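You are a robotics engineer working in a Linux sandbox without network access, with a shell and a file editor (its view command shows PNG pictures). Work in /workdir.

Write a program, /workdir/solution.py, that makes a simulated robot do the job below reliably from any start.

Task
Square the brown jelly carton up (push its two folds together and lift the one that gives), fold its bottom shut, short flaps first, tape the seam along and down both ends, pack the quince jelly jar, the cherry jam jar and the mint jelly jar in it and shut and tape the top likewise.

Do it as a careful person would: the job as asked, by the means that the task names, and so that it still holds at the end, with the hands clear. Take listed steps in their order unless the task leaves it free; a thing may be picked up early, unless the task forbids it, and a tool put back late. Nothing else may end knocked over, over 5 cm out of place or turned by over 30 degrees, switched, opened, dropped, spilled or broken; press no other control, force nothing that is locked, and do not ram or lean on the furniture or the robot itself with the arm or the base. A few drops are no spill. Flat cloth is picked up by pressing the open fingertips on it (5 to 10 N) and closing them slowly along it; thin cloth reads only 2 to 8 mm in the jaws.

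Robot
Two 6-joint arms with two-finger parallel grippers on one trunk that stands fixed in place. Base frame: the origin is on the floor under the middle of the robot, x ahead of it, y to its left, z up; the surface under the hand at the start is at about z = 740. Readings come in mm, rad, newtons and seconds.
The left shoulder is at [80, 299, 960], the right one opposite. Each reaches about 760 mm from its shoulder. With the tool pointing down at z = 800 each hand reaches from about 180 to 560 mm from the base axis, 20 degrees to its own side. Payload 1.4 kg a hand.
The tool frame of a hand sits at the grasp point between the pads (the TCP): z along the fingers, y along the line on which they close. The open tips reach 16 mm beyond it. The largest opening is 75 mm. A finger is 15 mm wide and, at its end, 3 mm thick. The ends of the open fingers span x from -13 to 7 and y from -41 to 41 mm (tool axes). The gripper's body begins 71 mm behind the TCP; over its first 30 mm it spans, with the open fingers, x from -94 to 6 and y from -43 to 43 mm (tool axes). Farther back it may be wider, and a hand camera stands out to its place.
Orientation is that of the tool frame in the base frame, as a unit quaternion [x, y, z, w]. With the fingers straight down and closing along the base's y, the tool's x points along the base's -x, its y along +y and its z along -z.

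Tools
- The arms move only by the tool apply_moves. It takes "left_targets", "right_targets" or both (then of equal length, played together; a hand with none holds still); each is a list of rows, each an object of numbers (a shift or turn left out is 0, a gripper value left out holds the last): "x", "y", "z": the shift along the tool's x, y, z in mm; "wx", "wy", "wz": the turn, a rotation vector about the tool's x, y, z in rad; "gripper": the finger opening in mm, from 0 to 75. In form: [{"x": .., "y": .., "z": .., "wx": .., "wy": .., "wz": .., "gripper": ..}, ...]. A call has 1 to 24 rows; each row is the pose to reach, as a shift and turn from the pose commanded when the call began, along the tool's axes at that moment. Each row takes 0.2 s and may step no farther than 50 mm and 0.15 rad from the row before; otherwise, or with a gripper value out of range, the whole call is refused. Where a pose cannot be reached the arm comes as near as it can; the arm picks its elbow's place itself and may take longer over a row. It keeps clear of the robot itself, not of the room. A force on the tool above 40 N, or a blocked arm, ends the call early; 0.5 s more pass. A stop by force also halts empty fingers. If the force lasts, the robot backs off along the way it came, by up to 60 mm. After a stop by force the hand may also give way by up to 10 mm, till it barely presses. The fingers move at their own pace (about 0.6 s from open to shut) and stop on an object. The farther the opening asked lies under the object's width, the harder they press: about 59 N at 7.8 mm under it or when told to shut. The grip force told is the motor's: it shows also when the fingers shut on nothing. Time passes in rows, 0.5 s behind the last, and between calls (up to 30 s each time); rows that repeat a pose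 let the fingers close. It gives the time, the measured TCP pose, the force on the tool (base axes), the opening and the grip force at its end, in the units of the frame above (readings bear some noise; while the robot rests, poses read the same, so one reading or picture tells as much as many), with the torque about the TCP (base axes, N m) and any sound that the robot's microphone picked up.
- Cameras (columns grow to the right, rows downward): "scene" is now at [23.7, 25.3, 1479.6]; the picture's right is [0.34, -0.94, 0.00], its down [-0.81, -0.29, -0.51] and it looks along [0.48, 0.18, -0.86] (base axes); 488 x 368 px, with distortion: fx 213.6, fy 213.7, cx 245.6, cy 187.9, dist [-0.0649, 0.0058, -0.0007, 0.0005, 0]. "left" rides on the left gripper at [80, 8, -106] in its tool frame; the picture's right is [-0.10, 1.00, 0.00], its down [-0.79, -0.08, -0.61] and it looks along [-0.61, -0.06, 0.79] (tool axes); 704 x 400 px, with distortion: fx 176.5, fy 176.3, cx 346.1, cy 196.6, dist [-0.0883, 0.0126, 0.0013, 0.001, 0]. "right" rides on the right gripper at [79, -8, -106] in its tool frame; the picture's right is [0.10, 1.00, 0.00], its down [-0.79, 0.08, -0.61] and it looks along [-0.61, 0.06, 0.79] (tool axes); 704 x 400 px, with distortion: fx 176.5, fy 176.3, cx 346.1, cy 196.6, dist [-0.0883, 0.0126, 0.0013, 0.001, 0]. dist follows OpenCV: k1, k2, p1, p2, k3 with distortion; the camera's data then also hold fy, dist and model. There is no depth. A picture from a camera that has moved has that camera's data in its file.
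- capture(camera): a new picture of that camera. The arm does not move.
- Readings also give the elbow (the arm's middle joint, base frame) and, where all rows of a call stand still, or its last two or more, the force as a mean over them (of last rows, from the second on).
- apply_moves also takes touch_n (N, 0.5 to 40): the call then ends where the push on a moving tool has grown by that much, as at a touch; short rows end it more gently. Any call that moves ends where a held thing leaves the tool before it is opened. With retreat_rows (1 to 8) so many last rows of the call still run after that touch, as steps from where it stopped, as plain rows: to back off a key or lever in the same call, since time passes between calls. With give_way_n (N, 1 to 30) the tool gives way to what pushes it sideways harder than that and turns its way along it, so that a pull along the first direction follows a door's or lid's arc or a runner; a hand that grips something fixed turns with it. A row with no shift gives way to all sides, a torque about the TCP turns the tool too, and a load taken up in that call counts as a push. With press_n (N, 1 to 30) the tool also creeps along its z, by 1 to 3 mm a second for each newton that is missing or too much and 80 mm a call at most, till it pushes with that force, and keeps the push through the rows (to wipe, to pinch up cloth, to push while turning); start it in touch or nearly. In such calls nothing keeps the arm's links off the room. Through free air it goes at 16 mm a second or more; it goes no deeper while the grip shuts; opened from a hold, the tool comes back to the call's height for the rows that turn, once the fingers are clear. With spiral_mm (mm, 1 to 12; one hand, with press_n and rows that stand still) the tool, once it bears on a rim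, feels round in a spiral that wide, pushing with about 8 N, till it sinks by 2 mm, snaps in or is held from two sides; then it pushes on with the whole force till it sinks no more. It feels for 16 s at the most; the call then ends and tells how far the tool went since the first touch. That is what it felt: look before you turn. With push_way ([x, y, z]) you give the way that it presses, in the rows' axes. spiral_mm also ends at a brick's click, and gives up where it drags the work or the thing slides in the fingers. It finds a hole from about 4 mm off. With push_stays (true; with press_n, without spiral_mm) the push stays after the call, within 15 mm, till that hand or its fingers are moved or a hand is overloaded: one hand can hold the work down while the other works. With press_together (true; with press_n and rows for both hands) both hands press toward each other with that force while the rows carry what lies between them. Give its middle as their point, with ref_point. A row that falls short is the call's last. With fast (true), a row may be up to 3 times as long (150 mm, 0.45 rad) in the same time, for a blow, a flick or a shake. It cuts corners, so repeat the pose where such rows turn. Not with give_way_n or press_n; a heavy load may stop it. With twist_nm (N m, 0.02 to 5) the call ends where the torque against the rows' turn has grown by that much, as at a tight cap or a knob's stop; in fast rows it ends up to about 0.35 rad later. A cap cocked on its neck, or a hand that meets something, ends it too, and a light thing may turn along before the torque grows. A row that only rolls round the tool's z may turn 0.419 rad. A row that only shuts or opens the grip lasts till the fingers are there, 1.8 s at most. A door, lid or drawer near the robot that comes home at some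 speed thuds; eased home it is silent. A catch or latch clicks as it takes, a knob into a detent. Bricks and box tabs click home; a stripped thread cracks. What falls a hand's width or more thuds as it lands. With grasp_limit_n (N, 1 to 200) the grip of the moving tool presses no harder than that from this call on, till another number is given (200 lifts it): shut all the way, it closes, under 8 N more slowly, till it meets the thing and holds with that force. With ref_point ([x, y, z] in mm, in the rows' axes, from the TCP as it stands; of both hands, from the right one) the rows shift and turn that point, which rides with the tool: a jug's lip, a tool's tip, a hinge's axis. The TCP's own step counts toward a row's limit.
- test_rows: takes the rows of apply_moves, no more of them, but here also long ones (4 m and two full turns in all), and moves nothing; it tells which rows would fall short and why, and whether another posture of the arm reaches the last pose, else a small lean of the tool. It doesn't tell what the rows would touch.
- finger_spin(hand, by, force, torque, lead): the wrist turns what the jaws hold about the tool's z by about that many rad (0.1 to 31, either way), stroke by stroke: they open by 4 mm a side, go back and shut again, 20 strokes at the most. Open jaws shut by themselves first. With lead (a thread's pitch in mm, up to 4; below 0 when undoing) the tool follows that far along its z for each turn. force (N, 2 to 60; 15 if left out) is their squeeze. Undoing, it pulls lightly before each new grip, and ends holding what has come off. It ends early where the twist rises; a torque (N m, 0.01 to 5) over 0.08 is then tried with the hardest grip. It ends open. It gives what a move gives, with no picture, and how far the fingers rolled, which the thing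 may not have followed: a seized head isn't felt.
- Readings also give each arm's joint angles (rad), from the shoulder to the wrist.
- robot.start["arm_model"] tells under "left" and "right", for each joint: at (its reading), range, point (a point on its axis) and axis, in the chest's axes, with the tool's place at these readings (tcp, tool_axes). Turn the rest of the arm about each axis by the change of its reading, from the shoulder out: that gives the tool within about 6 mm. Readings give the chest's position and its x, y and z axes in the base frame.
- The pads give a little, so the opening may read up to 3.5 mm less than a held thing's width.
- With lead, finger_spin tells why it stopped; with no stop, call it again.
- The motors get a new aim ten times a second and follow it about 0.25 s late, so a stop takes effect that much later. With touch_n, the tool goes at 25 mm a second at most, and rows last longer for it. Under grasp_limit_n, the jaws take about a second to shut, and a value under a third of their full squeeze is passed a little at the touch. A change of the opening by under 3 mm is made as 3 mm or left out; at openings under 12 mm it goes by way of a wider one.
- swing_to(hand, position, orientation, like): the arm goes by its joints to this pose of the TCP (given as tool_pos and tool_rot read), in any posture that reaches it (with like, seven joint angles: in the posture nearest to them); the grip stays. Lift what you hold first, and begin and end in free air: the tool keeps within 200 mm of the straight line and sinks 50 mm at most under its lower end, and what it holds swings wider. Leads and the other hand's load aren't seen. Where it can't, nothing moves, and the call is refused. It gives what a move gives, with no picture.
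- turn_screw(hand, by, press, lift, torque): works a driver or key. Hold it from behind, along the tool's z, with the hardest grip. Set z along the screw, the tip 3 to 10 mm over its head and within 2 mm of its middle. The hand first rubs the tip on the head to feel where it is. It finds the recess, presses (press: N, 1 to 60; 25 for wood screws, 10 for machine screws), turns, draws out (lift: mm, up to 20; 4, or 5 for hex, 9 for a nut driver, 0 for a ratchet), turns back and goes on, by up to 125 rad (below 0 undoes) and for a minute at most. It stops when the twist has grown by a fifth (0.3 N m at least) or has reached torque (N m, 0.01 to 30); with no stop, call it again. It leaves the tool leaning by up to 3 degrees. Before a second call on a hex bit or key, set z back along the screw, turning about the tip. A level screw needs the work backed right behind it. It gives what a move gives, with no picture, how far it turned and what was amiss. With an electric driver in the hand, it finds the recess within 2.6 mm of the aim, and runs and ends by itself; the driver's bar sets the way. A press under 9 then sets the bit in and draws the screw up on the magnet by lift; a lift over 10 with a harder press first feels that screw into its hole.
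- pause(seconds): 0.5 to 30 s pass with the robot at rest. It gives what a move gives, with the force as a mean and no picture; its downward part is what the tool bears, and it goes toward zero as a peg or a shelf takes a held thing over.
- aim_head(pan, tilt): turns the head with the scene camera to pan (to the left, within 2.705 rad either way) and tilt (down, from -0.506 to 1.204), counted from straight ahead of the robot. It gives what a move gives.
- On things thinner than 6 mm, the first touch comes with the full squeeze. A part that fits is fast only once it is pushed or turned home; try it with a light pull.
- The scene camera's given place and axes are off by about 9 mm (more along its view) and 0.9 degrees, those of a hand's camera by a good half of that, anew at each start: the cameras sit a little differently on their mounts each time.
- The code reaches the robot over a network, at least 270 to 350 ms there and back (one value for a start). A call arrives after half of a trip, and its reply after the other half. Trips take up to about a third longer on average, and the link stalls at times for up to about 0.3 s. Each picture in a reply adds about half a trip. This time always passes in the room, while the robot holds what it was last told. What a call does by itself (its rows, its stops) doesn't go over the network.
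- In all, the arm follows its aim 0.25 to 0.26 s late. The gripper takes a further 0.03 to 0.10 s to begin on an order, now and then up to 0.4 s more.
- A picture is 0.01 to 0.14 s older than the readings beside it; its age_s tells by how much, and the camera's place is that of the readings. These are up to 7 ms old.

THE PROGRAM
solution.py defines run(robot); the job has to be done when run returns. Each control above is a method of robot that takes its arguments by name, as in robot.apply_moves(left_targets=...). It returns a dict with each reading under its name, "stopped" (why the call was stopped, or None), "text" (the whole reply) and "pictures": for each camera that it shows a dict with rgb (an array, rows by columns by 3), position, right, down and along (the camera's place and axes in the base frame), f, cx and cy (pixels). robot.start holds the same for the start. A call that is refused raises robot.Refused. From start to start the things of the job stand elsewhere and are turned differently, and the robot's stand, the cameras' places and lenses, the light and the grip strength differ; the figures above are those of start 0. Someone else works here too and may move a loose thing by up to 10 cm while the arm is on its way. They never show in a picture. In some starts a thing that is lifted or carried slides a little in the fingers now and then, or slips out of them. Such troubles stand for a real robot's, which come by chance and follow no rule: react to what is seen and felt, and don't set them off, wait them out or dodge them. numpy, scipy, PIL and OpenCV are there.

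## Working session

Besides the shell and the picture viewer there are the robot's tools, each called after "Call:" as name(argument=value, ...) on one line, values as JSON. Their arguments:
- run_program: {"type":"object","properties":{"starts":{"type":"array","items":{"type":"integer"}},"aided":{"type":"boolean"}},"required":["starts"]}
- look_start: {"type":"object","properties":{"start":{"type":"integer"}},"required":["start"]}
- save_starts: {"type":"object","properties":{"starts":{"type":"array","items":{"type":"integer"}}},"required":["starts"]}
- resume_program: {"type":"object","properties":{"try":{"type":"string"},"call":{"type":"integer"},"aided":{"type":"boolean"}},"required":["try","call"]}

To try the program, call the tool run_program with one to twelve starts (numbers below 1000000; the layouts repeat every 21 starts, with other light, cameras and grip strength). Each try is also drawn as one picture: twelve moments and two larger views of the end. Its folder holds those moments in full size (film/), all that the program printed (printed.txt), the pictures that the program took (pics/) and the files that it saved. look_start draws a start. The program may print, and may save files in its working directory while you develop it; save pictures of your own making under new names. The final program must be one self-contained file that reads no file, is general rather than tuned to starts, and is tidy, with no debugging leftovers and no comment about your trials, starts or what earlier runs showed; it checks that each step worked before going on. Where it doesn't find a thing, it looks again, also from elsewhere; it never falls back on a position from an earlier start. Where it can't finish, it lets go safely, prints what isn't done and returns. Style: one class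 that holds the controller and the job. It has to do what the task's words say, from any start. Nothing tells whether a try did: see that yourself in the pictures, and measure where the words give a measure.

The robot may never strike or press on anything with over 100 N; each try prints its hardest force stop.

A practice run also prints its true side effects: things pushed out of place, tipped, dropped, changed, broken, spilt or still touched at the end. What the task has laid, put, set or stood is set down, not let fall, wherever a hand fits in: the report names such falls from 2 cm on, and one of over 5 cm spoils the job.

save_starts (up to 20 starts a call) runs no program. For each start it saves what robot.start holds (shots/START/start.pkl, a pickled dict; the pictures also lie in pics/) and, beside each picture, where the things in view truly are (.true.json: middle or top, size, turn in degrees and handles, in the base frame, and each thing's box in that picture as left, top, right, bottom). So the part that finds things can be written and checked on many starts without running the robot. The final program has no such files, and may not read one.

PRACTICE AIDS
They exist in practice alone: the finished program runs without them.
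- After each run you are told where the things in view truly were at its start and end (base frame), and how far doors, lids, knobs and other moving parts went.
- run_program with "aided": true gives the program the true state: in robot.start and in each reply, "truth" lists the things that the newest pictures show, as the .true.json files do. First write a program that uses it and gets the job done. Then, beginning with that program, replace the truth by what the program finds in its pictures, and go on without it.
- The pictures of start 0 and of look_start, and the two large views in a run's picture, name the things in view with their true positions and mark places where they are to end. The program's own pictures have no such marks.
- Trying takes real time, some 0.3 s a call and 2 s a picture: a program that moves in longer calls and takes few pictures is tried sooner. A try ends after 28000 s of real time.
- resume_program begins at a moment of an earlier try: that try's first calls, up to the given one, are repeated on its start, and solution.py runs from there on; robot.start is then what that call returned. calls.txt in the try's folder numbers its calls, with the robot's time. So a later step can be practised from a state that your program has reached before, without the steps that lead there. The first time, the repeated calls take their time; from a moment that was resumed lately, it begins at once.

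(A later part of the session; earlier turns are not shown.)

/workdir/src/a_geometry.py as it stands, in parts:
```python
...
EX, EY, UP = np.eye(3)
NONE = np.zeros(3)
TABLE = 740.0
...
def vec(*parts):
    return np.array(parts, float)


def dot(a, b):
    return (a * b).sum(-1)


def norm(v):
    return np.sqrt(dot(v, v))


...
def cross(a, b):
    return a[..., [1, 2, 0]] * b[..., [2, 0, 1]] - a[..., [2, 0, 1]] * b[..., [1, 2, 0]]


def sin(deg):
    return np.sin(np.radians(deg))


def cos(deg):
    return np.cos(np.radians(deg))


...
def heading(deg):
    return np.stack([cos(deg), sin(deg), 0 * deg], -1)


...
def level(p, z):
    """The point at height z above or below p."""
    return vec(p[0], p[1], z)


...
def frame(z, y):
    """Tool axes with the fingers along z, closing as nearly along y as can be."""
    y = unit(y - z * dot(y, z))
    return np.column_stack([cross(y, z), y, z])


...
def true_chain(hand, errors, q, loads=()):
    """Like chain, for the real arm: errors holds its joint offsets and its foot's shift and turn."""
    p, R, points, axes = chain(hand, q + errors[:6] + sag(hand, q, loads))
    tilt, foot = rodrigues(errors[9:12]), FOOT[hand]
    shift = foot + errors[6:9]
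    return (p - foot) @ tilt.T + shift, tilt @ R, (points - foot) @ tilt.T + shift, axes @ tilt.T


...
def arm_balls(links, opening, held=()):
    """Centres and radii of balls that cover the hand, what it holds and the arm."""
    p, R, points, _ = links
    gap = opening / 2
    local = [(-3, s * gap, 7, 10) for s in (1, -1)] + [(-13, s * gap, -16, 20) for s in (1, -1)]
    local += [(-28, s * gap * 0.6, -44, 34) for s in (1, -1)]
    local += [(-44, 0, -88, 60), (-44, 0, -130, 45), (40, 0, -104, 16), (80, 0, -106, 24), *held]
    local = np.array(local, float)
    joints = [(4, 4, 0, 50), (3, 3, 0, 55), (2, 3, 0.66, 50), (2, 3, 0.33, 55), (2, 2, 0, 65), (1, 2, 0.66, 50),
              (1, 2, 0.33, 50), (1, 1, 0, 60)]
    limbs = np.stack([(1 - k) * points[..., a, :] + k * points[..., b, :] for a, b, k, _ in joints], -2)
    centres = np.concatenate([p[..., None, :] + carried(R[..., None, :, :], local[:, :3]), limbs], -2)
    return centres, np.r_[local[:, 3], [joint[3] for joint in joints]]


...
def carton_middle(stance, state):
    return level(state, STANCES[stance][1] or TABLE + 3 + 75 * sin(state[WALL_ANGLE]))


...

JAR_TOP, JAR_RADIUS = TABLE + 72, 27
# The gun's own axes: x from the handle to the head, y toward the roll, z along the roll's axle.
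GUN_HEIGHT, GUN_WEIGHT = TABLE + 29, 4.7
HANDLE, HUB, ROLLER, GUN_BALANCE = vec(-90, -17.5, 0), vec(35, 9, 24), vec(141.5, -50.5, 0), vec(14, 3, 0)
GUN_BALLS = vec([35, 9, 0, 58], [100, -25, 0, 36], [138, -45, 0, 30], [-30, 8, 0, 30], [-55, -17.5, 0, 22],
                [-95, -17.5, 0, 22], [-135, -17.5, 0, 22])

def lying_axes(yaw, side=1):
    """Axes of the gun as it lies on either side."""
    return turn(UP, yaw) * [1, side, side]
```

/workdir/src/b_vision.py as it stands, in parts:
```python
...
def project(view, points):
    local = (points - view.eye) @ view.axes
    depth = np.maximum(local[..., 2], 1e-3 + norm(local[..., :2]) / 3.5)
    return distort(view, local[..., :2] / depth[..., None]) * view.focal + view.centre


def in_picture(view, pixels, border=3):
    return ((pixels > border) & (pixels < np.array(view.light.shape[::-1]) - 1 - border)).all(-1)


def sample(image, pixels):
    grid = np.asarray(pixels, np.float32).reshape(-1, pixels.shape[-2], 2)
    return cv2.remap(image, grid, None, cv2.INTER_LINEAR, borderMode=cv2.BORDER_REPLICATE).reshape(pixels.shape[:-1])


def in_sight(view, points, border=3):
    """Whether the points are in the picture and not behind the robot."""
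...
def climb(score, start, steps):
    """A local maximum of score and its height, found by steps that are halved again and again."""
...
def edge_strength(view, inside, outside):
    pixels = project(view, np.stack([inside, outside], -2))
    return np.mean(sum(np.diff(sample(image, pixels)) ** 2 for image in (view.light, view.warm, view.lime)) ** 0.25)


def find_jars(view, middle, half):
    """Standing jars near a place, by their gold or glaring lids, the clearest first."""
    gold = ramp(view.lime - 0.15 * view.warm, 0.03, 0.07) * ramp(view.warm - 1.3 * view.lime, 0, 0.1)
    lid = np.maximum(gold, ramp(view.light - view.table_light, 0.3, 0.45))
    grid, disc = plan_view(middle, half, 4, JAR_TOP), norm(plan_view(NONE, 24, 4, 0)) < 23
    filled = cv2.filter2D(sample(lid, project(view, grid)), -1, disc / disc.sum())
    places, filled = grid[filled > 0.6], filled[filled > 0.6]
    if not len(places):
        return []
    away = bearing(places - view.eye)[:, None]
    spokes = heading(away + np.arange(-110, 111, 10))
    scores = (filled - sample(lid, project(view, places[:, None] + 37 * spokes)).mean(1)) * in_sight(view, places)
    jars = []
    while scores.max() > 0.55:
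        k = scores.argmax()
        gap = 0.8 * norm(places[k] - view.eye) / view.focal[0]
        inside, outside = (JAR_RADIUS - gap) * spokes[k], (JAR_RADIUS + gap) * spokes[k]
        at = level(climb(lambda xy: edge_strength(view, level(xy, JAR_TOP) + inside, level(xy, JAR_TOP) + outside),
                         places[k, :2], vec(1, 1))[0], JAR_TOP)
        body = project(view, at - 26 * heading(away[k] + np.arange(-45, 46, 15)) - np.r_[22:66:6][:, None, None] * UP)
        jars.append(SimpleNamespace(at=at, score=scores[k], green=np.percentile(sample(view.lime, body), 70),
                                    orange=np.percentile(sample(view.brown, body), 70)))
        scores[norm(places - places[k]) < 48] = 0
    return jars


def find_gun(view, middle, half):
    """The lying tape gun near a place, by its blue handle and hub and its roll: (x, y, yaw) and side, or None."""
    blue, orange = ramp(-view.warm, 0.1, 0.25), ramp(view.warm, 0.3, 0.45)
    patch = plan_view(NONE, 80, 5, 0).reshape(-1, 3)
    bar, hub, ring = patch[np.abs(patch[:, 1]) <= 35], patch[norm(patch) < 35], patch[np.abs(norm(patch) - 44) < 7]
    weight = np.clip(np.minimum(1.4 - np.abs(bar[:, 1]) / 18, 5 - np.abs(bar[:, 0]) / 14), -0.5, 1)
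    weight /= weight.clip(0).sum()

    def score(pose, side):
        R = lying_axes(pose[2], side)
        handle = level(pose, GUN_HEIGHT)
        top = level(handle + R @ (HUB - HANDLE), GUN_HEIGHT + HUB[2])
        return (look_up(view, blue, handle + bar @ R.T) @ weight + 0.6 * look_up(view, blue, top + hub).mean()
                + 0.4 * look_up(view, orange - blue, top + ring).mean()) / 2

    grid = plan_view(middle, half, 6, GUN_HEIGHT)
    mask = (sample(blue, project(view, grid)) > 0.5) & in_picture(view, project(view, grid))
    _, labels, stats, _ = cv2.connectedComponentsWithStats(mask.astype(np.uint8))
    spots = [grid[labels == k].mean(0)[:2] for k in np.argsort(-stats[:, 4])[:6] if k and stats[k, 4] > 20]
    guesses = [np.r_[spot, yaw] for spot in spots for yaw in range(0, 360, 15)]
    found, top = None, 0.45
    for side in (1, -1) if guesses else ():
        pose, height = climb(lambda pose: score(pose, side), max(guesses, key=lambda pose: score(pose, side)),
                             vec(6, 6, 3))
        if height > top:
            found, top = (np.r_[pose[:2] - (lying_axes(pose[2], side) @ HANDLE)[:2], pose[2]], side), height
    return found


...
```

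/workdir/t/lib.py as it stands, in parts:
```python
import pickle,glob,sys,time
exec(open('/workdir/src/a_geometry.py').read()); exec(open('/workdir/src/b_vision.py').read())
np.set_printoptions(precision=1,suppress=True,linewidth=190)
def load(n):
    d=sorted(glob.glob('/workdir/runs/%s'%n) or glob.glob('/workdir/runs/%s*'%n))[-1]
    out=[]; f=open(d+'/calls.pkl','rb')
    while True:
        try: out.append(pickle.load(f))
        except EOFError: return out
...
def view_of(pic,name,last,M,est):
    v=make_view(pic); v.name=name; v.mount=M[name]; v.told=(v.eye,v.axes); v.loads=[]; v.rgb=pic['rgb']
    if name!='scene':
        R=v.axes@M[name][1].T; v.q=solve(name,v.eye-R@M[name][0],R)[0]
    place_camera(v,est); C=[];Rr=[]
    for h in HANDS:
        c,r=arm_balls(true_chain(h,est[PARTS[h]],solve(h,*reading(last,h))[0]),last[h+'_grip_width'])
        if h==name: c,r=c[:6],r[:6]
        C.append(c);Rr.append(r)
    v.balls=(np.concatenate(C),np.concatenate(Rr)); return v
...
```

```bash
cd /workdir; for r in 022 024 030; do echo "== $r"; cut -c1-150 runs/${r}_start6/log.txt | grep -v ANG | head -22; done; grep -l "'stood'" dev/*.py; for r in 048 049 050 051 052 053 054; do echo == $r; cut -c1-130 runs/${r}_start6/log.txt | head -12; done; cat dev/e25.py dev/s6.py| cut -c1-240
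```

```text
== 022
  CARTON [408.  50. 818.] X [-0.01 -1.    0.  ] Y [ 1.   -0.01  0.  ] open 82.7 bb=0 bt=0 fb=0 lb=0 lt=-0 rb=-0 rt=-0
LIMIT left [405. 207. 882.] [-0.14  0.29  2.45 -0.03  0.29 -2.09] -0.03
LIMIT left [405. 207. 852.] [-0.14  0.41  2.47 -0.17  0.28 -2.09] -0.03
LIMIT left [405. 207. 822.] [-0.14  0.54  2.48 -0.31  0.28 -2.09] -0.03
SAVE clamped call 75
  CARTON [411.  50. 819.] X [ 0.01 -1.   -0.  ] Y [1.   0.01 0.  ] open 88.9 bb=0 bt=0 fb=0 lb=0 lt=-0 rb=-0 rt=-0
      l [[-114.0, -17.0, -23.0], [-114.0, 21.0, 23.0]] [0.3 9.6 0.3]
      r [[113.0, 19.0, 23.0], [112.0, -20.0, -24.0]] [ 1.3 -8.4 -0.9]
  CARTON [410.  50. 852.] X [ 0.02 -1.   -0.  ] Y [ 1.    0.02 -0.02] open 88.8 bb=0 bt=0 fb=0 lb=0 lt=-0 rb=-0 rt=-0
      l [[-114.0, -18.0, -22.0], [-114.0, 20.0, 24.0]] [ 0.5  9.  -1.2]
      r [[114.0, 19.0, 24.0], [113.0, -20.0, -23.0]] [ 1.5 -7.5 -2. ]
  CARTON [402.  -1. 897.] X [ 0.02 -1.    0.  ] Y [ 1.    0.02 -0.03] open 88.2 bb=0 bt=0 fb=0 lb=0 lt=-0 rb=-0 rt=-0
      l [[-114.0, -19.0, -22.0], [-113.0, 18.0, 25.0]] [ 2.6  6.7 -2.4]
      r [[114.0, 19.0, 23.0], [113.0, -20.0, -23.0]] [ 3.2 -6.7 -4.3]
  CARTON [402.  -1. 897.] X [ 0.02 -1.   -0.  ] Y [ 1.    0.02 -0.03] open 88.3 bb=0 bt=0 fb=0 lb=0 lt=-0 rb=-0 rt=-0
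      l [[-114.0, -19.0, -22.0], [-114.0, 18.0, 24.0]] [ 2.3  7.  -2.4]
      r [[114.0, 19.0, 23.0], [113.0, -20.0, -23.0]] [ 3.2 -6.7 -4.3]
  CARTON [402.  -2. 897.] X [ 0.03 -1.    0.01] Y [ 0.99  0.03 -0.11] open 87.5 bb=0 bt=0 fb=0 lb=0 lt=-0 rb=-0 rt=-0
      l [[-115.0, -19.0, -22.0], [-113.0, 19.0, 25.0]] [ 2.5  6.5 -2.9]
      r [[114.0, 18.0, 23.0], [112.0, -21.0, -24.0]] [ 3.  -7.  -3.7]
  CARTON [402.  -2. 897.] X [ 0.02 -1.    0.  ] Y [ 0.98  0.02 -0.19] open 87.6 bb=0 bt=0 fb=0 lb=0 lt=-0 rb=-0 rt=-0
      l [[-115.0, -19.0, -22.0], [-114.0, 19.0, 24.0]] [ 1.9  6.9 -2.7]
== 024
  CARTON [411.  50. 818.] X [ 0.01 -1.   -0.  ] Y [1.   0.01 0.  ] open 88.9 bb=0 bt=0 fb=0 ft=0 lb=0 lt=-0 rb=-0 rt=-0
  CARTON [402.  -8. 818.] X [ 0.02 -1.    0.  ] Y [1.   0.02 0.  ] open 82.3 bb=0 bt=0 fb=0 ft=1 lb=0 lt=-0 rb=-0 rt=-0
SAVE centred call 78
LIMIT right [ 403. -167.  820.] [-0.1   0.64  2.35 -0.04  0.08 -2.26] -0.22
  CARTON [401.  -9. 818.] X [ 0.03 -1.   -0.  ] Y [1.   0.03 0.  ] open 88.8 bb=0 bt=0 fb=0 ft=1 lb=0 lt=-0 rb=-0 rt=-0
  CARTON [387.  -2. 904.] X [-0. -1. -0.] Y [-0.01  0.   -1.  ] open 89.3 bb=0 bt=0 fb=0 ft=1 lb=0 lt=-0 rb=-0 rt=-0
  CARTON [388.  -2. 867.] X [ 0. -1. -0.] Y [-0.01 -0.   -1.  ] open 89.6 bb=0 bt=0 fb=0 ft=1 lb=0 lt=-0 rb=-0 rt=-0
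LIMIT right [ 392. -159.  868.] [-0.06  0.91  1.55  1.55  0.18 -1.73] -0.03
  CARTON [388.  -2. 866.] X [ 0. -1. -0.] Y [-0.  0. -1.] open 89.5 bb=0 bt=0 fb=0 ft=1 lb=0 lt=-0 rb=-0 rt=-0
SAVE stood call 88
#90 l [388  82 966] err [ 5 11 -3] [2 0 2] F [-3  6  2] [0 5 2] g 19.6
#90 r [388 -86 966] err [  2 -11  -3] [-2  0 -1] F [ 0 -5  1] [ 0 -5  2] g 20.3
  CARTON [388.  -2. 866.] X [ 0. -1. -0.] Y [-0.  0. -1.] open 89.4 bb=0 bt=0 fb=0 ft=1 lb=38 lt=-0 rb=37 rt=-0
#91 l [388  61 927] err [5 9 3] [ 1 -1  1] F [0 3 4] [0 4 5] g 19.6
#91 r [388 -65 927] err [  2 -10   4] [-1  0 -1] F [ 1 -3  6] [-1 -5  6] g 20.3
  CARTON [388.  -2. 866.] X [ 0. -1. -0.] Y [-0.  0. -1.] open 89.4 bb=0 bt=0 fb=0 ft=1 lb=91 lt=-0 rb=89 rt=-0
#92 l [388 109 980] err [ 2  1 -5] [0 0 0] F [ 4 -1  0] [ 1 -1 -1] g 19.6
#92 r [ 388 -113  980] err [ 0  0 -3] [0 1 0] F [-4  0 -2] [ 0  1 -1] g 20.3
  CARTON [388.  -2. 866.] X [ 0. -1. -0.] Y [-0.  0. -1.] open 89.4 bb=0 bt=0 fb=0 ft=1 lb=46 lt=-0 rb=44 rt=-0
#94 l [388  64 904] err [ 2 -2  3] [-2  0  0] F [ 1 -1  4] [ 0 -2  4] g 19.6
#94 r [388 -68 904] err [0 2 6] [1 0 0] F [-2 -1  2] [-1  1  4] g 20.3
  CARTON [389.  -2. 866.] X [ 0. -1. -0.] Y [-0. -0. -1.] open 89.4 bb=0 bt=1 fb=0 ft=0 lb=114 lt=-0 rb=112 rt=-0
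== 030
  CARTON [388.  -2. 866.] X [ 0. -1. -0.] Y [-0.  0. -1.] open 89.5 bb=0 bt=0 fb=0 ft=1 lb=0 lt=-0 rb=-0 rt=-0
  CARTON [388.  -2. 866.] X [ 0. -1. -0.] Y [-0.  0. -1.] open 89.5 bb=0 bt=0 fb=0 ft=1 lb=0 lt=-0 rb=-0 rt=-0
      F [ 0.5 -0.9  0. ] [1.  0.7 0. ]
  CARTON [388.  -2. 866.] X [ 0. -1. -0.] Y [-0.  0. -1.] open 89.4 bb=0 bt=0 fb=0 ft=1 lb=2 lt=-0 rb=1 rt=-0
      F [ 0.2 -0.1 -0.4] [-0.3  0.6 -0.2]
  CARTON [388.  -2. 866.] X [ 0. -1. -0.] Y [-0.  0. -1.] open 89.3 bb=0 bt=0 fb=0 ft=1 lb=7 lt=-0 rb=6 rt=-0
      F [ 0.1  1.3 -0. ] [-0.5 -1.5  0.3]
  CARTON [388.  -2. 866.] X [ 0. -1. -0.] Y [-0.  0. -1.] open 89.3 bb=0 bt=0 fb=0 ft=1 lb=13 lt=-0 rb=12 rt=-0
      F [0.3 2.7 0.6] [-0.5 -3.5  0.1]
  CARTON [388.  -2. 866.] X [ 0. -1. -0.] Y [-0.  0. -1.] open 89.3 bb=0 bt=0 fb=0 ft=1 lb=21 lt=-0 rb=20 rt=-0
      F [0.1 4.  0.8] [-0.7 -4.4  1. ]
  CARTON [388.  -2. 866.] X [ 0. -1. -0.] Y [-0.  0. -1.] open 89.3 bb=0 bt=0 fb=0 ft=1 lb=40 lt=-0 rb=39 rt=-0
      F [-0.1  5.2  1.6] [-0.8 -5.2  2.1]
  CARTON [388.  -2. 866.] X [ 0. -1. -0.] Y [-0.  0. -1.] open 89.3 bb=0 bt=0 fb=0 ft=1 lb=62 lt=-0 rb=60 rt=-0
      F [-0.5  5.4  3.4] [-1.5 -6.1  4.1]
  CARTON [388.  -2. 866.] X [ 0. -1. -0.] Y [-0.  0. -1.] open 89.2 bb=0 bt=0 fb=0 ft=1 lb=88 lt=-0 rb=89 rt=-0
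      F [-0.6  3.7  4.6] [-0.9 -4.   4.1]
drag
  CARTON [388.  -2. 866.] X [ 0. -1. -0.] Y [-0.  0. -1.] open 89.1 bb=0 bt=0 fb=0 ft=1 lb=99 lt=-0 rb=98 rt=-0
      F [-0.  -0.5  4.3] [0.2 0.4 4. ]
  CARTON [388.  -2. 866.] X [ 0. -1. -0.] Y [-0.  0. -1.] open 89.1 bb=0 bt=0 fb=0 ft=1 lb=98 lt=-0 rb=98 rt=-0
      F [-0.1 -1.1  4.3] [0.  1.7 4.2]
dev/e11.py
dev/e13.py
dev/e17.py
dev/e18.py
dev/e19.py
dev/e7.py
== 048
  CARTON [434.   2. 866.] X [ 0.9  -0.44  0.  ] Y [ 0. -0. -1.] open 87.5 bb=90 bt=0 fb=90 ft=1 lb=91 lt=-0 rb=92 rt=-0
#194 r [ 407 -492  864] err [1 3 2] [ 0 -1  0] F [-5  6 -5] [0 1 0] g 21.7
#195 r [ 407 -492  779] err [2 0 5] [ 0 -1  0] F [-4  4 -2] [0 0 1] g 21.7
#196 r [ 407 -492  764] err [-1 -5  2] [-1  0  0] F [-4  4  2] [-1 -1  1] g 21.7
#197 r [ 407 -492  764] err [ 0 -3  3] [-1  0  0] F [-1  2  2] [ 0 -1  1] g 59.8
#198 r [ 407 -492  874] err [-2 -1 -4] [0 1 0] F [-2  1 -1] [ 0  0 -2] g 59.8
#199 r [ 379 -350  980] err [ 0  0 -2] [0 0 0] F [-2  0 -2] [ 0  0 -1] g 59.8
SAVE gundown call 199
#200 l [434 156 913] err [ 1 -1 -1] [0 0 0] F [-2  0  1] [ 0 -1  0] g 74.9
#201 r [ 434 -156  913] err [ 2 -2  1] [0 0 0] F [ 2 -1  1] [ 0 -1  0] g 74.9
#202 l [434 146 873] err [2 0 2] [0 0 0] F [-1  1  2] [1 0 0] g 74.9
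#202 r [ 434 -146  873] err [ 3 -3  1] [0 0 0] F [ 2 -2  1] [ 0 -1  1] g 74.9
== 049
SAVE aligned call 204
SAVE clamped call 207
#208 l [427  96 880] err [-3 -3 -3] [ 0  1 -1] F [ 0  7 -5] [0 8 0] g 59.8
#208 r [427 -96 880] err [-2  3 -4] [0 1 1] F [ 2 -6 -5] [ 0 -7 -1] g 59.8
  CARTON [431.  -0. 873.] X [ 1.    0.01 -0.01] Y [-0.01  0.01 -1.  ] open 87.5 bb=90 bt=0 fb=90 ft=1 lb=91 lt=-0 rb=92 rt=-0
#209 l [427  96 904] err [-4 -3 -5] [ 0  1 -1] F [-3  6 -3] [-1  8 -1] g 59.8
#209 r [427 -96 904] err [-4  3 -4] [0 1 1] F [-1 -8 -5] [-1 -8 -1] g 59.8
  CARTON [429.  -1. 897.] X [ 1.    0.   -0.01] Y [-0.01  0.01 -1.  ] open 87.5 bb=90 bt=0 fb=90 ft=1 lb=91 lt=-0 rb=92 rt=-0
#210 l [427  96 929] err [-3 -3 -5] [ 0  1 -1] F [ 1  6 -2] [ 0  7 -1] g 59.8
#210 r [427 -96 929] err [-2  2 -5] [0 1 0] F [ 2 -5 -4] [ 0 -7 -2] g 59.8
  CARTON [431.  -1. 921.] X [ 1.    0.01 -0.02] Y [-0.02  0.01 -1.  ] open 87.5 bb=90 bt=0 fb=90 ft=1 lb=91 lt=-0 rb=92 rt=-0
#211 l [428  96 931] err [-4 -4 -3] [ 0  0 -1] F [-1  6 -1] [ 1  7 -1] g 59.8
== 050
  CARTON [430.  -0. 874.] X [ 1.    0.   -0.01] Y [-0.01  0.   -1.  ] open 87.5 bb=90 bt=0 fb=90 ft=1 lb=91 lt=-0
876 0 8 383.4
  CARTON [431.  -1. 922.] X [ 1.   -0.01 -0.01] Y [-0.01  0.   -1.  ] open 87.5 bb=90 bt=0 fb=90 ft=1 lb=91 lt=-0
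925 0 8 385.1
  CARTON [431.  -1. 922.] X [ 1.   -0.01 -0.01] Y [-0.01  0.   -1.  ] open 87.5 bb=90 bt=0 fb=90 ft=1 lb=91 lt=-0
925 0 8 386.1
  CARTON [431.  -1. 922.] X [ 1.   -0.01 -0.01] Y [-0.01  0.   -1.  ] open 87.5 bb=90 bt=0 fb=90 ft=1 lb=91 lt=-0
925 0 8 387.2
  CARTON [431.  -1. 922.] X [ 1.   -0.01 -0.01] Y [-0.01  0.   -1.  ] open 87.5 bb=90 bt=0 fb=90 ft=1 lb=91 lt=-0
925 0 8 388.3
  CARTON [431.  -1. 923.] X [ 1.    0.01 -0.06] Y [-0.06  0.01 -1.  ] open 87.5 bb=90 bt=0 fb=90 ft=1 lb=91 lt=-0
925 3 8 389.6
== 051
TEST 12 -50 1 60 8 [432.  -0. 866.]
  CARTON [428.  -1. 919.] X [ 1.   -0.   -0.02] Y [-0.02  0.   -1.  ] open 87.5 bb=90 bt=0 fb=90 ft=1 lb=91 lt=-0
  CARTON [429.  -1. 919.] X [ 0.99  0.01 -0.15] Y [-0.15  0.02 -0.99] open 87.5 bb=90 bt=0 fb=90 ft=1 lb=91 lt=-0
  CARTON [430.  -2. 921.] X [ 0.94  0.02 -0.35] Y [-0.35  0.03 -0.94] open 87.5 bb=90 bt=0 fb=90 ft=1 lb=91 lt=-0
  CARTON [432.  -1. 922.] X [ 0.9   0.01 -0.43] Y [-0.43  0.02 -0.9 ] open 87.5 bb=90 bt=0 fb=90 ft=1 lb=91 lt=-0
  CARTON [440.  -1. 922.] X [0.96 0.01 0.27] Y [ 0.27  0.02 -0.96] open 87.5 bb=90 bt=0 fb=90 ft=1 lb=91 lt=-0
TEST 27 -20 1 60 8 [448.   1. 866.]
  CARTON [448.  -1. 866.] X [ 1. -0.  0.] Y [ 0. -0. -1.] open 87.5 bb=90 bt=0 fb=90 ft=1 lb=91 lt=-0
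TEST 27 20 -1 60 8 [448.  -1. 866.]
  CARTON [449.  -1. 866.] X [1. 0. 0.] Y [ 0. -0. -1.] open 87.5 bb=90 bt=0 fb=90 ft=1 lb=91 lt=-0
TEST 18 -50 1 30 8 [449.  -1. 866.]
  CARTON [446.  -1. 919.] X [ 1.   -0.01 -0.02] Y [-0.02 -0.   -1.  ] open 87.5 bb=90 bt=0 fb=90 ft=1 lb=91 lt=-0
== 052
-50 0 0 slid 15 [ 1.8 -8.1  8.7] [ 1.3  7.7 10.1] mu 0.84
-30 0 0 slid 14 [ 1.  -7.4  8.4] [1.9 8.  7.6] mu 0.96
-15 0 0 slid 12 [ 0.9 -8.2  7.5] [1.1 7.7 7.9] mu 1.04
0 0 0 slid 15 [ 0.3 -8.   8.7] [0.8 7.1 8.8] mu 0.86
12 0 0 slid 11 [ 0.3 -7.6  9.2] [0.6 7.3 9.1] mu 0.82
20 0 0 slid 12 [ 0.2 -7.5  9.8] [0.6 7.3 9.6] mu 0.77
28 0 0 slid 13 [ 0.1 -7.5  9.7] [0.3 7.3 9.8] mu 0.76
36 0 0 slid 12 [ 0.1 -8.1  9.7] [0.4 7.4 9.9] mu 0.79
28 0 40 slid 12 [ 0.6 -7.6 11.1] [ 0.8  7.  10.8] mu 0.66
12 0 40 slid 8 [ 0.3 -8.  10.9] [ 0.8  7.1 10.5] mu 0.71
-30 0 40 slid 4 [-0.7 -8.4 13.3] [-0.6  7.3 13.3] mu 0.59
0 25 0 slid 26 [ -1.1 -10.5  17.8] [0.8 5.8 7. ] mu 0.66
== 053
TEST 27 -20 60 8 [432.  -1. 866.]
   868 [432.  -0. 866.] [ 1.   -0.01  0.  ] [ 0. -0. -1.] [(array([432.,  81., 866.]), array([-0.4,  7.3, -0.1])), (array([431., -
   876 [432.  -0. 866.] [ 1.   -0.01  0.  ] [ 0. -0. -1.] [(array([432.,  81., 875.]), array([-0.1,  7.1, -0.3])), (array([430., -
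   890 [432.  -0. 866.] [ 1. -0.  0.] [ 0. -0. -1.] [(array([432.,  81., 888.]), array([-0.3,  7.3, -0.2])), (array([430., -80., 8
TEST 27 -20 30 8 [432.  -0. 866.]
   868 [432.  -0. 866.] [ 1.   -0.01  0.  ] [ 0.  0. -1.] [(array([432.,  80., 867.]), array([-0.4,  7.4,  0.1])), (array([430., -
   876 [432.  -0. 866.] [ 1.   -0.01  0.  ] [ 0.  0. -1.] [(array([431.,  81., 876.]), array([-0.5,  7.6,  0.2])), (array([430., -
   890 [432.  -1. 866.] [ 1. -0.  0.] [ 0. -0. -1.] [(array([431.,  81., 889.]), array([-0.4,  7.4,  0.1])), (array([430., -81., 8
TEST 27 -20 0 8 [432.  -0. 866.]
   868 [432.  -0. 866.] [ 1.   -0.01  0.  ] [ 0.  0. -1.] [(array([432.,  81., 868.]), array([-0.3,  7.5,  0.5])), (array([430., -
   876 [432.  -0. 866.] [ 1.   -0.01  0.  ] [ 0.  0. -1.] [(array([431.,  81., 875.]), array([-0.4,  7.4,  0.2])), (array([429., -
   890 [432.  -0. 866.] [ 1.   -0.01  0.  ] [ 0.  0. -1.] [(array([431.,  81., 890.]), array([-0.6,  7.8,  0.5])), (array([430., -
== 054
  CARTON [432.  -1. 866.] X [ 1. -0.  0.] Y [ 0. -0. -1.] open 87.5 bb=90 bt=0 fb=90 ft=1 lb=91 lt=-0 rt=-0
  CARTON [432.  -0. 866.] X [ 1.   -0.01  0.  ] Y [ 0.  0. -1.] open 87.5 bb=90 bt=0 fb=90 ft=1 lb=91 lt=-0 rt=-0
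  CARTON [420.  -1. 870.] X [ 0.01  0.01 -1.  ] Y [-1.    0.02 -0.01] open 87.5 bb=90 bt=0 fb=90 ft=1 lb=90 lt=-0 rt=-0
  CARTON [420.  -1. 856.] X [ 0.01  0.02 -1.  ] Y [-1.    0.02 -0.01] open 87.5 bb=90 bt=0 fb=90 ft=1 lb=90 lt=-0 rt=1
  CARTON [420.  -0. 854.] X [ 0.    0.05 -1.  ] Y [-1.    0.03 -0.  ] open 87.5 bb=90 bt=0 fb=90 ft=1 lb=90 lt=-0 rt=1
SAVE half call 211
  CARTON [420.  -0. 855.] X [ 0.    0.04 -1.  ] Y [-1.   -0.02 -0.  ] open 87.5 bb=90 bt=0 fb=90 ft=1 lt=-0 rt=1
  CARTON [346.  -1. 810.] X [-1.    0.03 -0.  ] Y [-0.   -0.01  1.  ] open 87.5 bb=90 bt=0 fb=90 ft=1 lt=-0 rt=1
  CARTON [345.  -1. 793.] X [-1.    0.03  0.  ] Y [-0.   -0.01  1.  ] open 87.5 bb=90 bt=0 fb=90 ft=1 lt=-0 rt=1
  CARTON [345.  -1. 792.] X [-1.    0.02 -0.  ] Y [0. 0. 1.] open 87.5 bb=90 bt=0 fb=90 ft=1 lt=-0 rt=1
  CARTON [345.  -2. 792.] X [-1.    0.02 -0.  ] Y [-0.  0.  1.] open 87.5 bt=0 ft=1
[('quince jelly jar', [300.0, 559.0, 776.0]), ('cherry jam jar', [397.0, 558.0, 776.0]), ('mint jelly jar', [273.0, -598.0, 776.0]
def run(robot):
    c=Base(robot,6,('039','placed')); c.quiet=True
    o,C,t=true_carton(c); d=dirn(psi_of(C)); i=np.cross(UP,d); hz=50.5
    L=Flap(c,'left',o+hz*UP-76.5*i+20*d,i,-65); R=Flap(c,'right',o+hz*UP+76.5*i+20*d,-i,65)
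    def step(l,r,ll=True,lr=True):
        both(c,{'left':l,'right':r}); c.log(L.learn(.18*ll),'|',R.learn(.18*lr),'|',brief(c))
    step(L.wp(0,25),R.wp(0,25),0,0); step(L.wp(0,8),R.wp(0,8),0,0); step(L.wp(0),R.wp(0))
    for a in(8,16): step(L.wp(a),R.wp(a))
    for a in(26,36,46,56,66,76,85):
        H=(R.tau/R.r)*np.cos(np.radians(a)); step(L.wp(H*L.r/20),R.wp(a),0)
    step(L.wp(0),R.wp(90,N=14),0,0); c.save('first')
    for a in(8,16,26,36,46,56,66,76,85):
        H=min(a/21,1)*(R.tau/R.r)*np.cos(np.radians(a)); R.T=0.7*H; step(L.wp(a),R.wp(90,N=14),1,0)
    R.T=0; step(L.wp(90,N=12),R.wp(90,N=12),0,0); c.look('scene'); c.save('longs')
from s5 import *
for tau in(15,25,35):
  g=gun_grip(tau,True,-50)
  for psi in(150,165,180):
    print(tau,psi)
    for y in(100,50,0,-50):
        print('  y',y,[round(float(ev('right',g,[x,y],psi)),2) for x in range(340,501,20)])
ev('right',gun_grip(25,True,-50),[420,0],165,show=True)
```

```bash
cd /workdir; python3 - <<'E'
s=open('/workdir/src/a_geometry.py').read()
s=s.replace("JAR_TOP, JAR_RADIUS = TABLE + 72, 27","JAR_TOP, LID_RADIUS, JAR_WEIGHT = TABLE + 72, 25.5, 2.5")
a=s.index("GUN_BALLS ="); b=s.index("\n\n\ndef lying_axes")
s=s[:a]+'''GUN_BALLS = vec(*[(35 + 26 * cos(a), 9 + 26 * sin(a), 0, 30) for a in range(0, 360, 60)], (100, -25, 0, 30),
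                (135, -45, 0, 28), (-25, 8, 0, 28), *[(x, -17.5, 0, 20) for x in (-50, -80, -110, -138)])'''+s[b:]
s=s.replace("""    local += [(-28, s * gap * 0.6, -44, 34) for s in (1, -1)]
""","""    local += [(-28, s * gap * 0.6, -44, 34) for s in (1, -1)] + [(-12, s * (gap * 0.8 + 6), -62, 22) for s in (1, -1)]
""")
open('/workdir/src/a_geometry.py','w').write(s)
s=open('/workdir/src/b_vision.py').read()
s=s.replace("(JAR_RADIUS - gap) * spokes[k], (JAR_RADIUS + gap)","(LID_RADIUS - gap) * spokes[k], (LID_RADIUS + gap)").replace("gap = 0.8 * norm(places","gap = 0.6 * norm(places").replace("view.lime)) ** 0.25)","view.lime)) ** 0.4)").replace("while scores.max() > 0.55","while scores.max() > 0.45")
s=s.replace("""    found, top = None, 0.45
    for side in (1, -1) if guesses else ():
        pose, height = climb(lambda pose: score(pose, side), max(guesses, key=lambda pose: score(pose, side)),
                             vec(6, 6, 3))
        if height > top:
            found, top = (np.r_[pose[:2] - (lying_axes(pose[2], side) @ HANDLE)[:2], pose[2]], side), height
    return found
""","""    guns = []
    for side in (1, -1) if guesses else ():
        guess = max(guesses, key=lambda pose: score(pose, side))
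        pose, height = climb(lambda pose: score(pose, side), guess, vec(6, 6, 3))
        axes = lying_axes(pose[2], side)
        guns.append(SimpleNamespace(at=level(pose, GUN_HEIGHT) - axes @ HANDLE, axes=axes, score=height))
    return [gun for gun in guns if gun.score > 0.5]


def hub_shift(view, at, axes):
    \"\"\"How far the held gun's hub is from where it should be, along the gun's axes.\"\"\"
    spokes = heading(np.arange(0, 360, 10)) @ axes.T
    hub = at + axes @ HUB
    spokes = spokes[in_picture(view, project(view, hub + 40 * spokes), 8)]

    def score(shift, gap):
        inner, outer = (sample(view.warm, project(view, hub + axes @ shift + (36 + g) * spokes)) for g in (-gap, gap))
        return np.mean(np.tanh(outer / 0.3) - np.tanh(inner / 0.3))

    shift = NONE
    for gap in (9, 4, 1.5):
        shift, fit = climb(lambda shift: score(shift, gap), shift, np.full(3, gap / 3))
    return shift if fit > 0.8 else np.full(3, np.inf)


def taped(view, middle, along, across, span):
    \"\"\"The share of a stretch on the carton's face that differs in colour from the card on both sides of it.\"\"\"
    points = middle + np.linspace(*span, 12)[:, None, None] * along + vec(-44, -8, 8, 44)[:, None] * across
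    points = points[in_sight(view, points).all(1)]
    if len(points) < 6:
        return np.nan
    colours = np.stack([sample(image, project(view, points)) for image in (view.light, view.warm, view.lime)], -1)
    return np.mean(dot(colours[:, 1] - colours[:, 0], colours[:, 2] - colours[:, 3]) > 0.07 ** 2)
""").replace('''by its blue handle and hub and its roll: (x, y, yaw) and side, or None."""''','''by its blue handle and hub and its roll; one find for each side that fits."""''')
open('/workdir/src/b_vision.py','w').write(s)
E
sed -i 's/c,r=c\[:6\],r\[:6\]/c,r=c[:8],r[:8]/' t/lib.py
cat > t/t9.py <<'E'
exec(open('/workdir/t/lib.py').read())
est,cov,M,data=pickle.load(open('/workdir/tmp/states.pkl','rb'))
for n,cam,pic,last,stance,st,truth in data:
    v=view_of(pic,cam,last,M,est)
    if cam=='right' and int(n[:3])>=34 and 15<last['right_grip_width']<25:
        p,R=true_chain('right',est[18:36],v.q)[:2]; Rg=frame(vec(sin(20),0,-cos(20)),-EY); G=R@Rg.T
        print(n,hub_shift(v,p-G@vec(-50,-17.5,-5),G))
    if cam=='scene' and stance in('stilted','upright') and int(n[:3])>=44 and st[8]>80 and st[10]>80:
        o=carton_middle(stance,st)+[1,-4.8,0]; d=heading(st[2]); i=cross(UP,d)
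        print(n,stance,int(st[2]),'top',taped(v,o+53*UP,d,i,(-100,100)),'near',taped(v,o+113*d,UP,i,(15,42)))
E
python3 t/t9.py; grep -h '!!' runs/061_start6/log.txt runs/047_start6/log.txt runs/059_start6/log.txt| cut -c1-260; grep -n -B1 'snap' runs/061_start6/log.txt runs/047_start6/log.txt -A1 | cut -c1-150; ls runs/048_start6; cat dev/e29.py | head -5 | cut -c1-200; grep -n "def frame" -A3 dev/kin.py
```

```text
034_start6 [ 6.6  0.5 -6. ]
034_start6 [ 6.6  0.9 -5.8]
034_start6 [ 6.7  1.  -6. ]
034_start6 [ 6.6  1.  -5.9]
047_start6 stilted 153 top nan near 0.0
047_start6 stilted 153 top nan near nan
047_start6 stilted 153 top 1.0 near 1.0
047_start6 stilted 153 top 1.0 near 1.0
048_start6 stilted 179 top 1.0 near 1.0
049_start6 stilted 181 top 1.0 near 1.0
050_start6 stilted 180 top 1.0 near 1.0
061_start6 upright 148 top nan near 0.16666666666666666
061_start6 [ 1.7  0.2 -1.6]
061_start6 upright 148 top 1.0 near nan
061_start6 upright 148 top 1.0 near nan
061_start6 upright 148 top 1.0 near nan
   !! None ['heard: rip']
   !! None ['heard: snap, rip']
   !! None ['heard: rip']
   !! None ['heard: rip']
   !! None ['heard: rip']
   !! None ['heard: rip']
   !! None ['heard: rip']
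   !! None ['heard: rip, rip']
   !! None ['heard: rip, rip']
   !! None ['heard: rip, rip']
   !! None ['heard: rip']
   !! None ['heard: rip']
   !! None ['heard: rip']
   !! None ['heard: rip, snap, rip']
   !! None ['heard: snap']
   !! None ['right hand out of reach, approached as far as the arm can: row 1 (row 1: the arm would meet the other arm; short by 37.0 mm and 0.035 rad)']
   !! None ['left hand out of reach, approached as far as the arm can: row 1 (row 1: the arm would meet the other arm; short by 33.0 mm and 0.122 rad)']
   !! None ['heard: rip']
   !! None ['heard: rip']
   !! None ['heard: rip']
   !! None ['heard: rip']
   !! None ['heard: rip']
   !! None ['heard: rip, rip']
   !! None ['heard: rip, rip']
   !! None ['heard: rip, rip']
   !! None ['heard: rip']
   !! None ['heard: rip']
   !! None ['heard: rip']
   !! None ['heard: rip']
   !! None ['heard: rip']
   !! None ['heard: snap']
   !! stopped in row 23 (right hand): the held thing left the tool; the commanded pose is now the measured one ['heard: thud', 'stopped in row 23 (right hand): the held thing left the tool; the commanded pose is now the measured one']
   !! None ['left hand out of reach, approached as far as the arm can: row 2 (row 2: the arm would meet the other arm; short by 4.0 mm and 0.017 rad)']
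   !! None ['right hand out of reach, approached as far as the arm can: row 1 (row 1: the arm would meet the other arm; short by 5.0 mm and 0.017 rad)']
   !! None ['right hand out of reach, approached as far as the arm can: row 1 (row 1: the arm would meet the other arm; short by 4.0 mm and 0.017 rad)']
   !! None ['right hand out of reach, approached as far as the arm can: row 1 (row 1: the arm would meet the other arm; short by 4.0 mm and 0.035 rad)']
   !! None ['right hand out of reach, approached as far as the arm can: row 1 (row 1: the arm would meet the other arm; short by 5.0 mm and 0.035 rad)']
   !! None ['right hand out of reach, approached as far as the arm can: row 1 (row 1: the arm would meet the other arm; short by 5.0 mm and 0.035 rad)']
   !! None ['right hand out of reach, approached as far as the arm can: row 6 (row 6: the arm would meet the other arm; short by 6.0 mm and 0.017 rad)']
   !! None ['right hand out of reach, approached as far as the arm can: row 14 (row 14: the arm would meet the other arm; short by 4.0 mm and 0.0 rad)']
   !! None ['right hand out of reach, approached as far as the arm can: row 11 (row 11: the arm would meet the other arm; short by 5.0 mm and 0.0 rad)']
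   !! None ['right hand out of reach, approached as far as the arm can: row 15 (row 15: the arm would meet the other arm; short by 7.0 mm and 0.017 rad)']
   !! None ['right hand out of reach, approached as far as the arm can: row 10 (row 10: the arm would meet the other arm; short by 4.0 mm and 0.0 rad)']
   !! None ['right hand out of reach, approached as far as the arm can: row 1 (row 1: the arm would meet the other arm; short by 22.0 mm and 0.052 rad)']
   !! None ['right hand out of reach, approached as far as the arm can: row 1 (row 1: the arm would meet the other arm; short by 33.0 mm and 0.052 rad)']
runs/061_start6/log.txt-34-#337 cmd -125 -60 -8 5 0 | al -123 up -60 lat -1 th -8  Fd -4.8 Fz 0.1 Fl -0.4 off 1 -1 2 [450.   8. 792.] bt=90 ft=90
runs/061_start6/log.txt:35:   !! None ['heard: snap, rip']
runs/061_start6/log.txt-36-#338 cmd -125 -35 -8 5 0 | al -123 up -39 lat -0 th -8  Fd -4.7 Fz -0.6 Fl -0.8 off 1 -1 2 [450.   8. 792.] bt=90 ft=90
--
runs/061_start6/log.txt-68-#359 cmd 125 -38 54 -5 0 | al 123 up -35 lat 3 th 54  Fd 6.4 Fz 2.0 Fl 1.4 off -2 -6 3 [450.   8. 792.] bt=90 ft=90
runs/061_start6/log.txt:69:   !! None ['heard: rip, snap, rip']
runs/061_start6/log.txt-70-#360 cmd 125 -62 54 -5 0 | al 123 up -59 lat 2 th 54  Fd 6.2 Fz 2.0 Fl 1.1 off -2 -6 3 [450.   8. 792.] bt=90 ft=90
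--
runs/061_start6/log.txt-72-#361 cmd 125 -62 46 -5 0 | al 122 up -62 lat 1 th 47  Fd 5.7 Fz 1.8 Fl 1.0 off -2 -6 3 [450.   8. 792.] bt=90 ft=90
runs/061_start6/log.txt:73:   !! None ['heard: snap']
runs/061_start6/log.txt-74-#362 cmd 125 -62 40 -5 0 | al 123 up -62 lat 0 th 41  Fd 5.5 Fz 1.9 Fl 0.9 off -2 -6 3 [450.   8. 792.] bt=90 ft=90
--
runs/047_start6/log.txt-64-#182 cmd 125 -62 46 -5 0 | al 122 up -61 lat -1 th 47  Fd 5.6 Fz 1.4 Fl 0.9 off -1 -6 3 [434.   3. 866.] bb=90 fb=90
runs/047_start6/log.txt:65:   !! None ['heard: snap']
runs/047_start6/log.txt-66-#183 cmd 125 -62 40 -5 0 | al 122 up -60 lat -2 th 41  Fd 5.7 Fz 1.7 Fl 1.3 off -1 -6 3 [434.   3. 866.] bb=90 fb=90
calls.pkl
calls.txt
film
film.png
log.txt
pics
printed.txt
solution.py
state_gundown.pkl
state_half.pkl
def run(robot):
    c=Base(robot,6,('049','aligned')); c.quiet=True
    L=c.log
    def O():
        c.log=lambda *a:None; o,C,t=true_carton(c); c.log=L; return o
6:def frame(z, y):
7-    z=unit(z); y=np.array(y,float); y=unit(y-z*(y@z))
8-    return np.column_stack([np.cross(y,z),y,z])
9-def rot(axis,deg):
```

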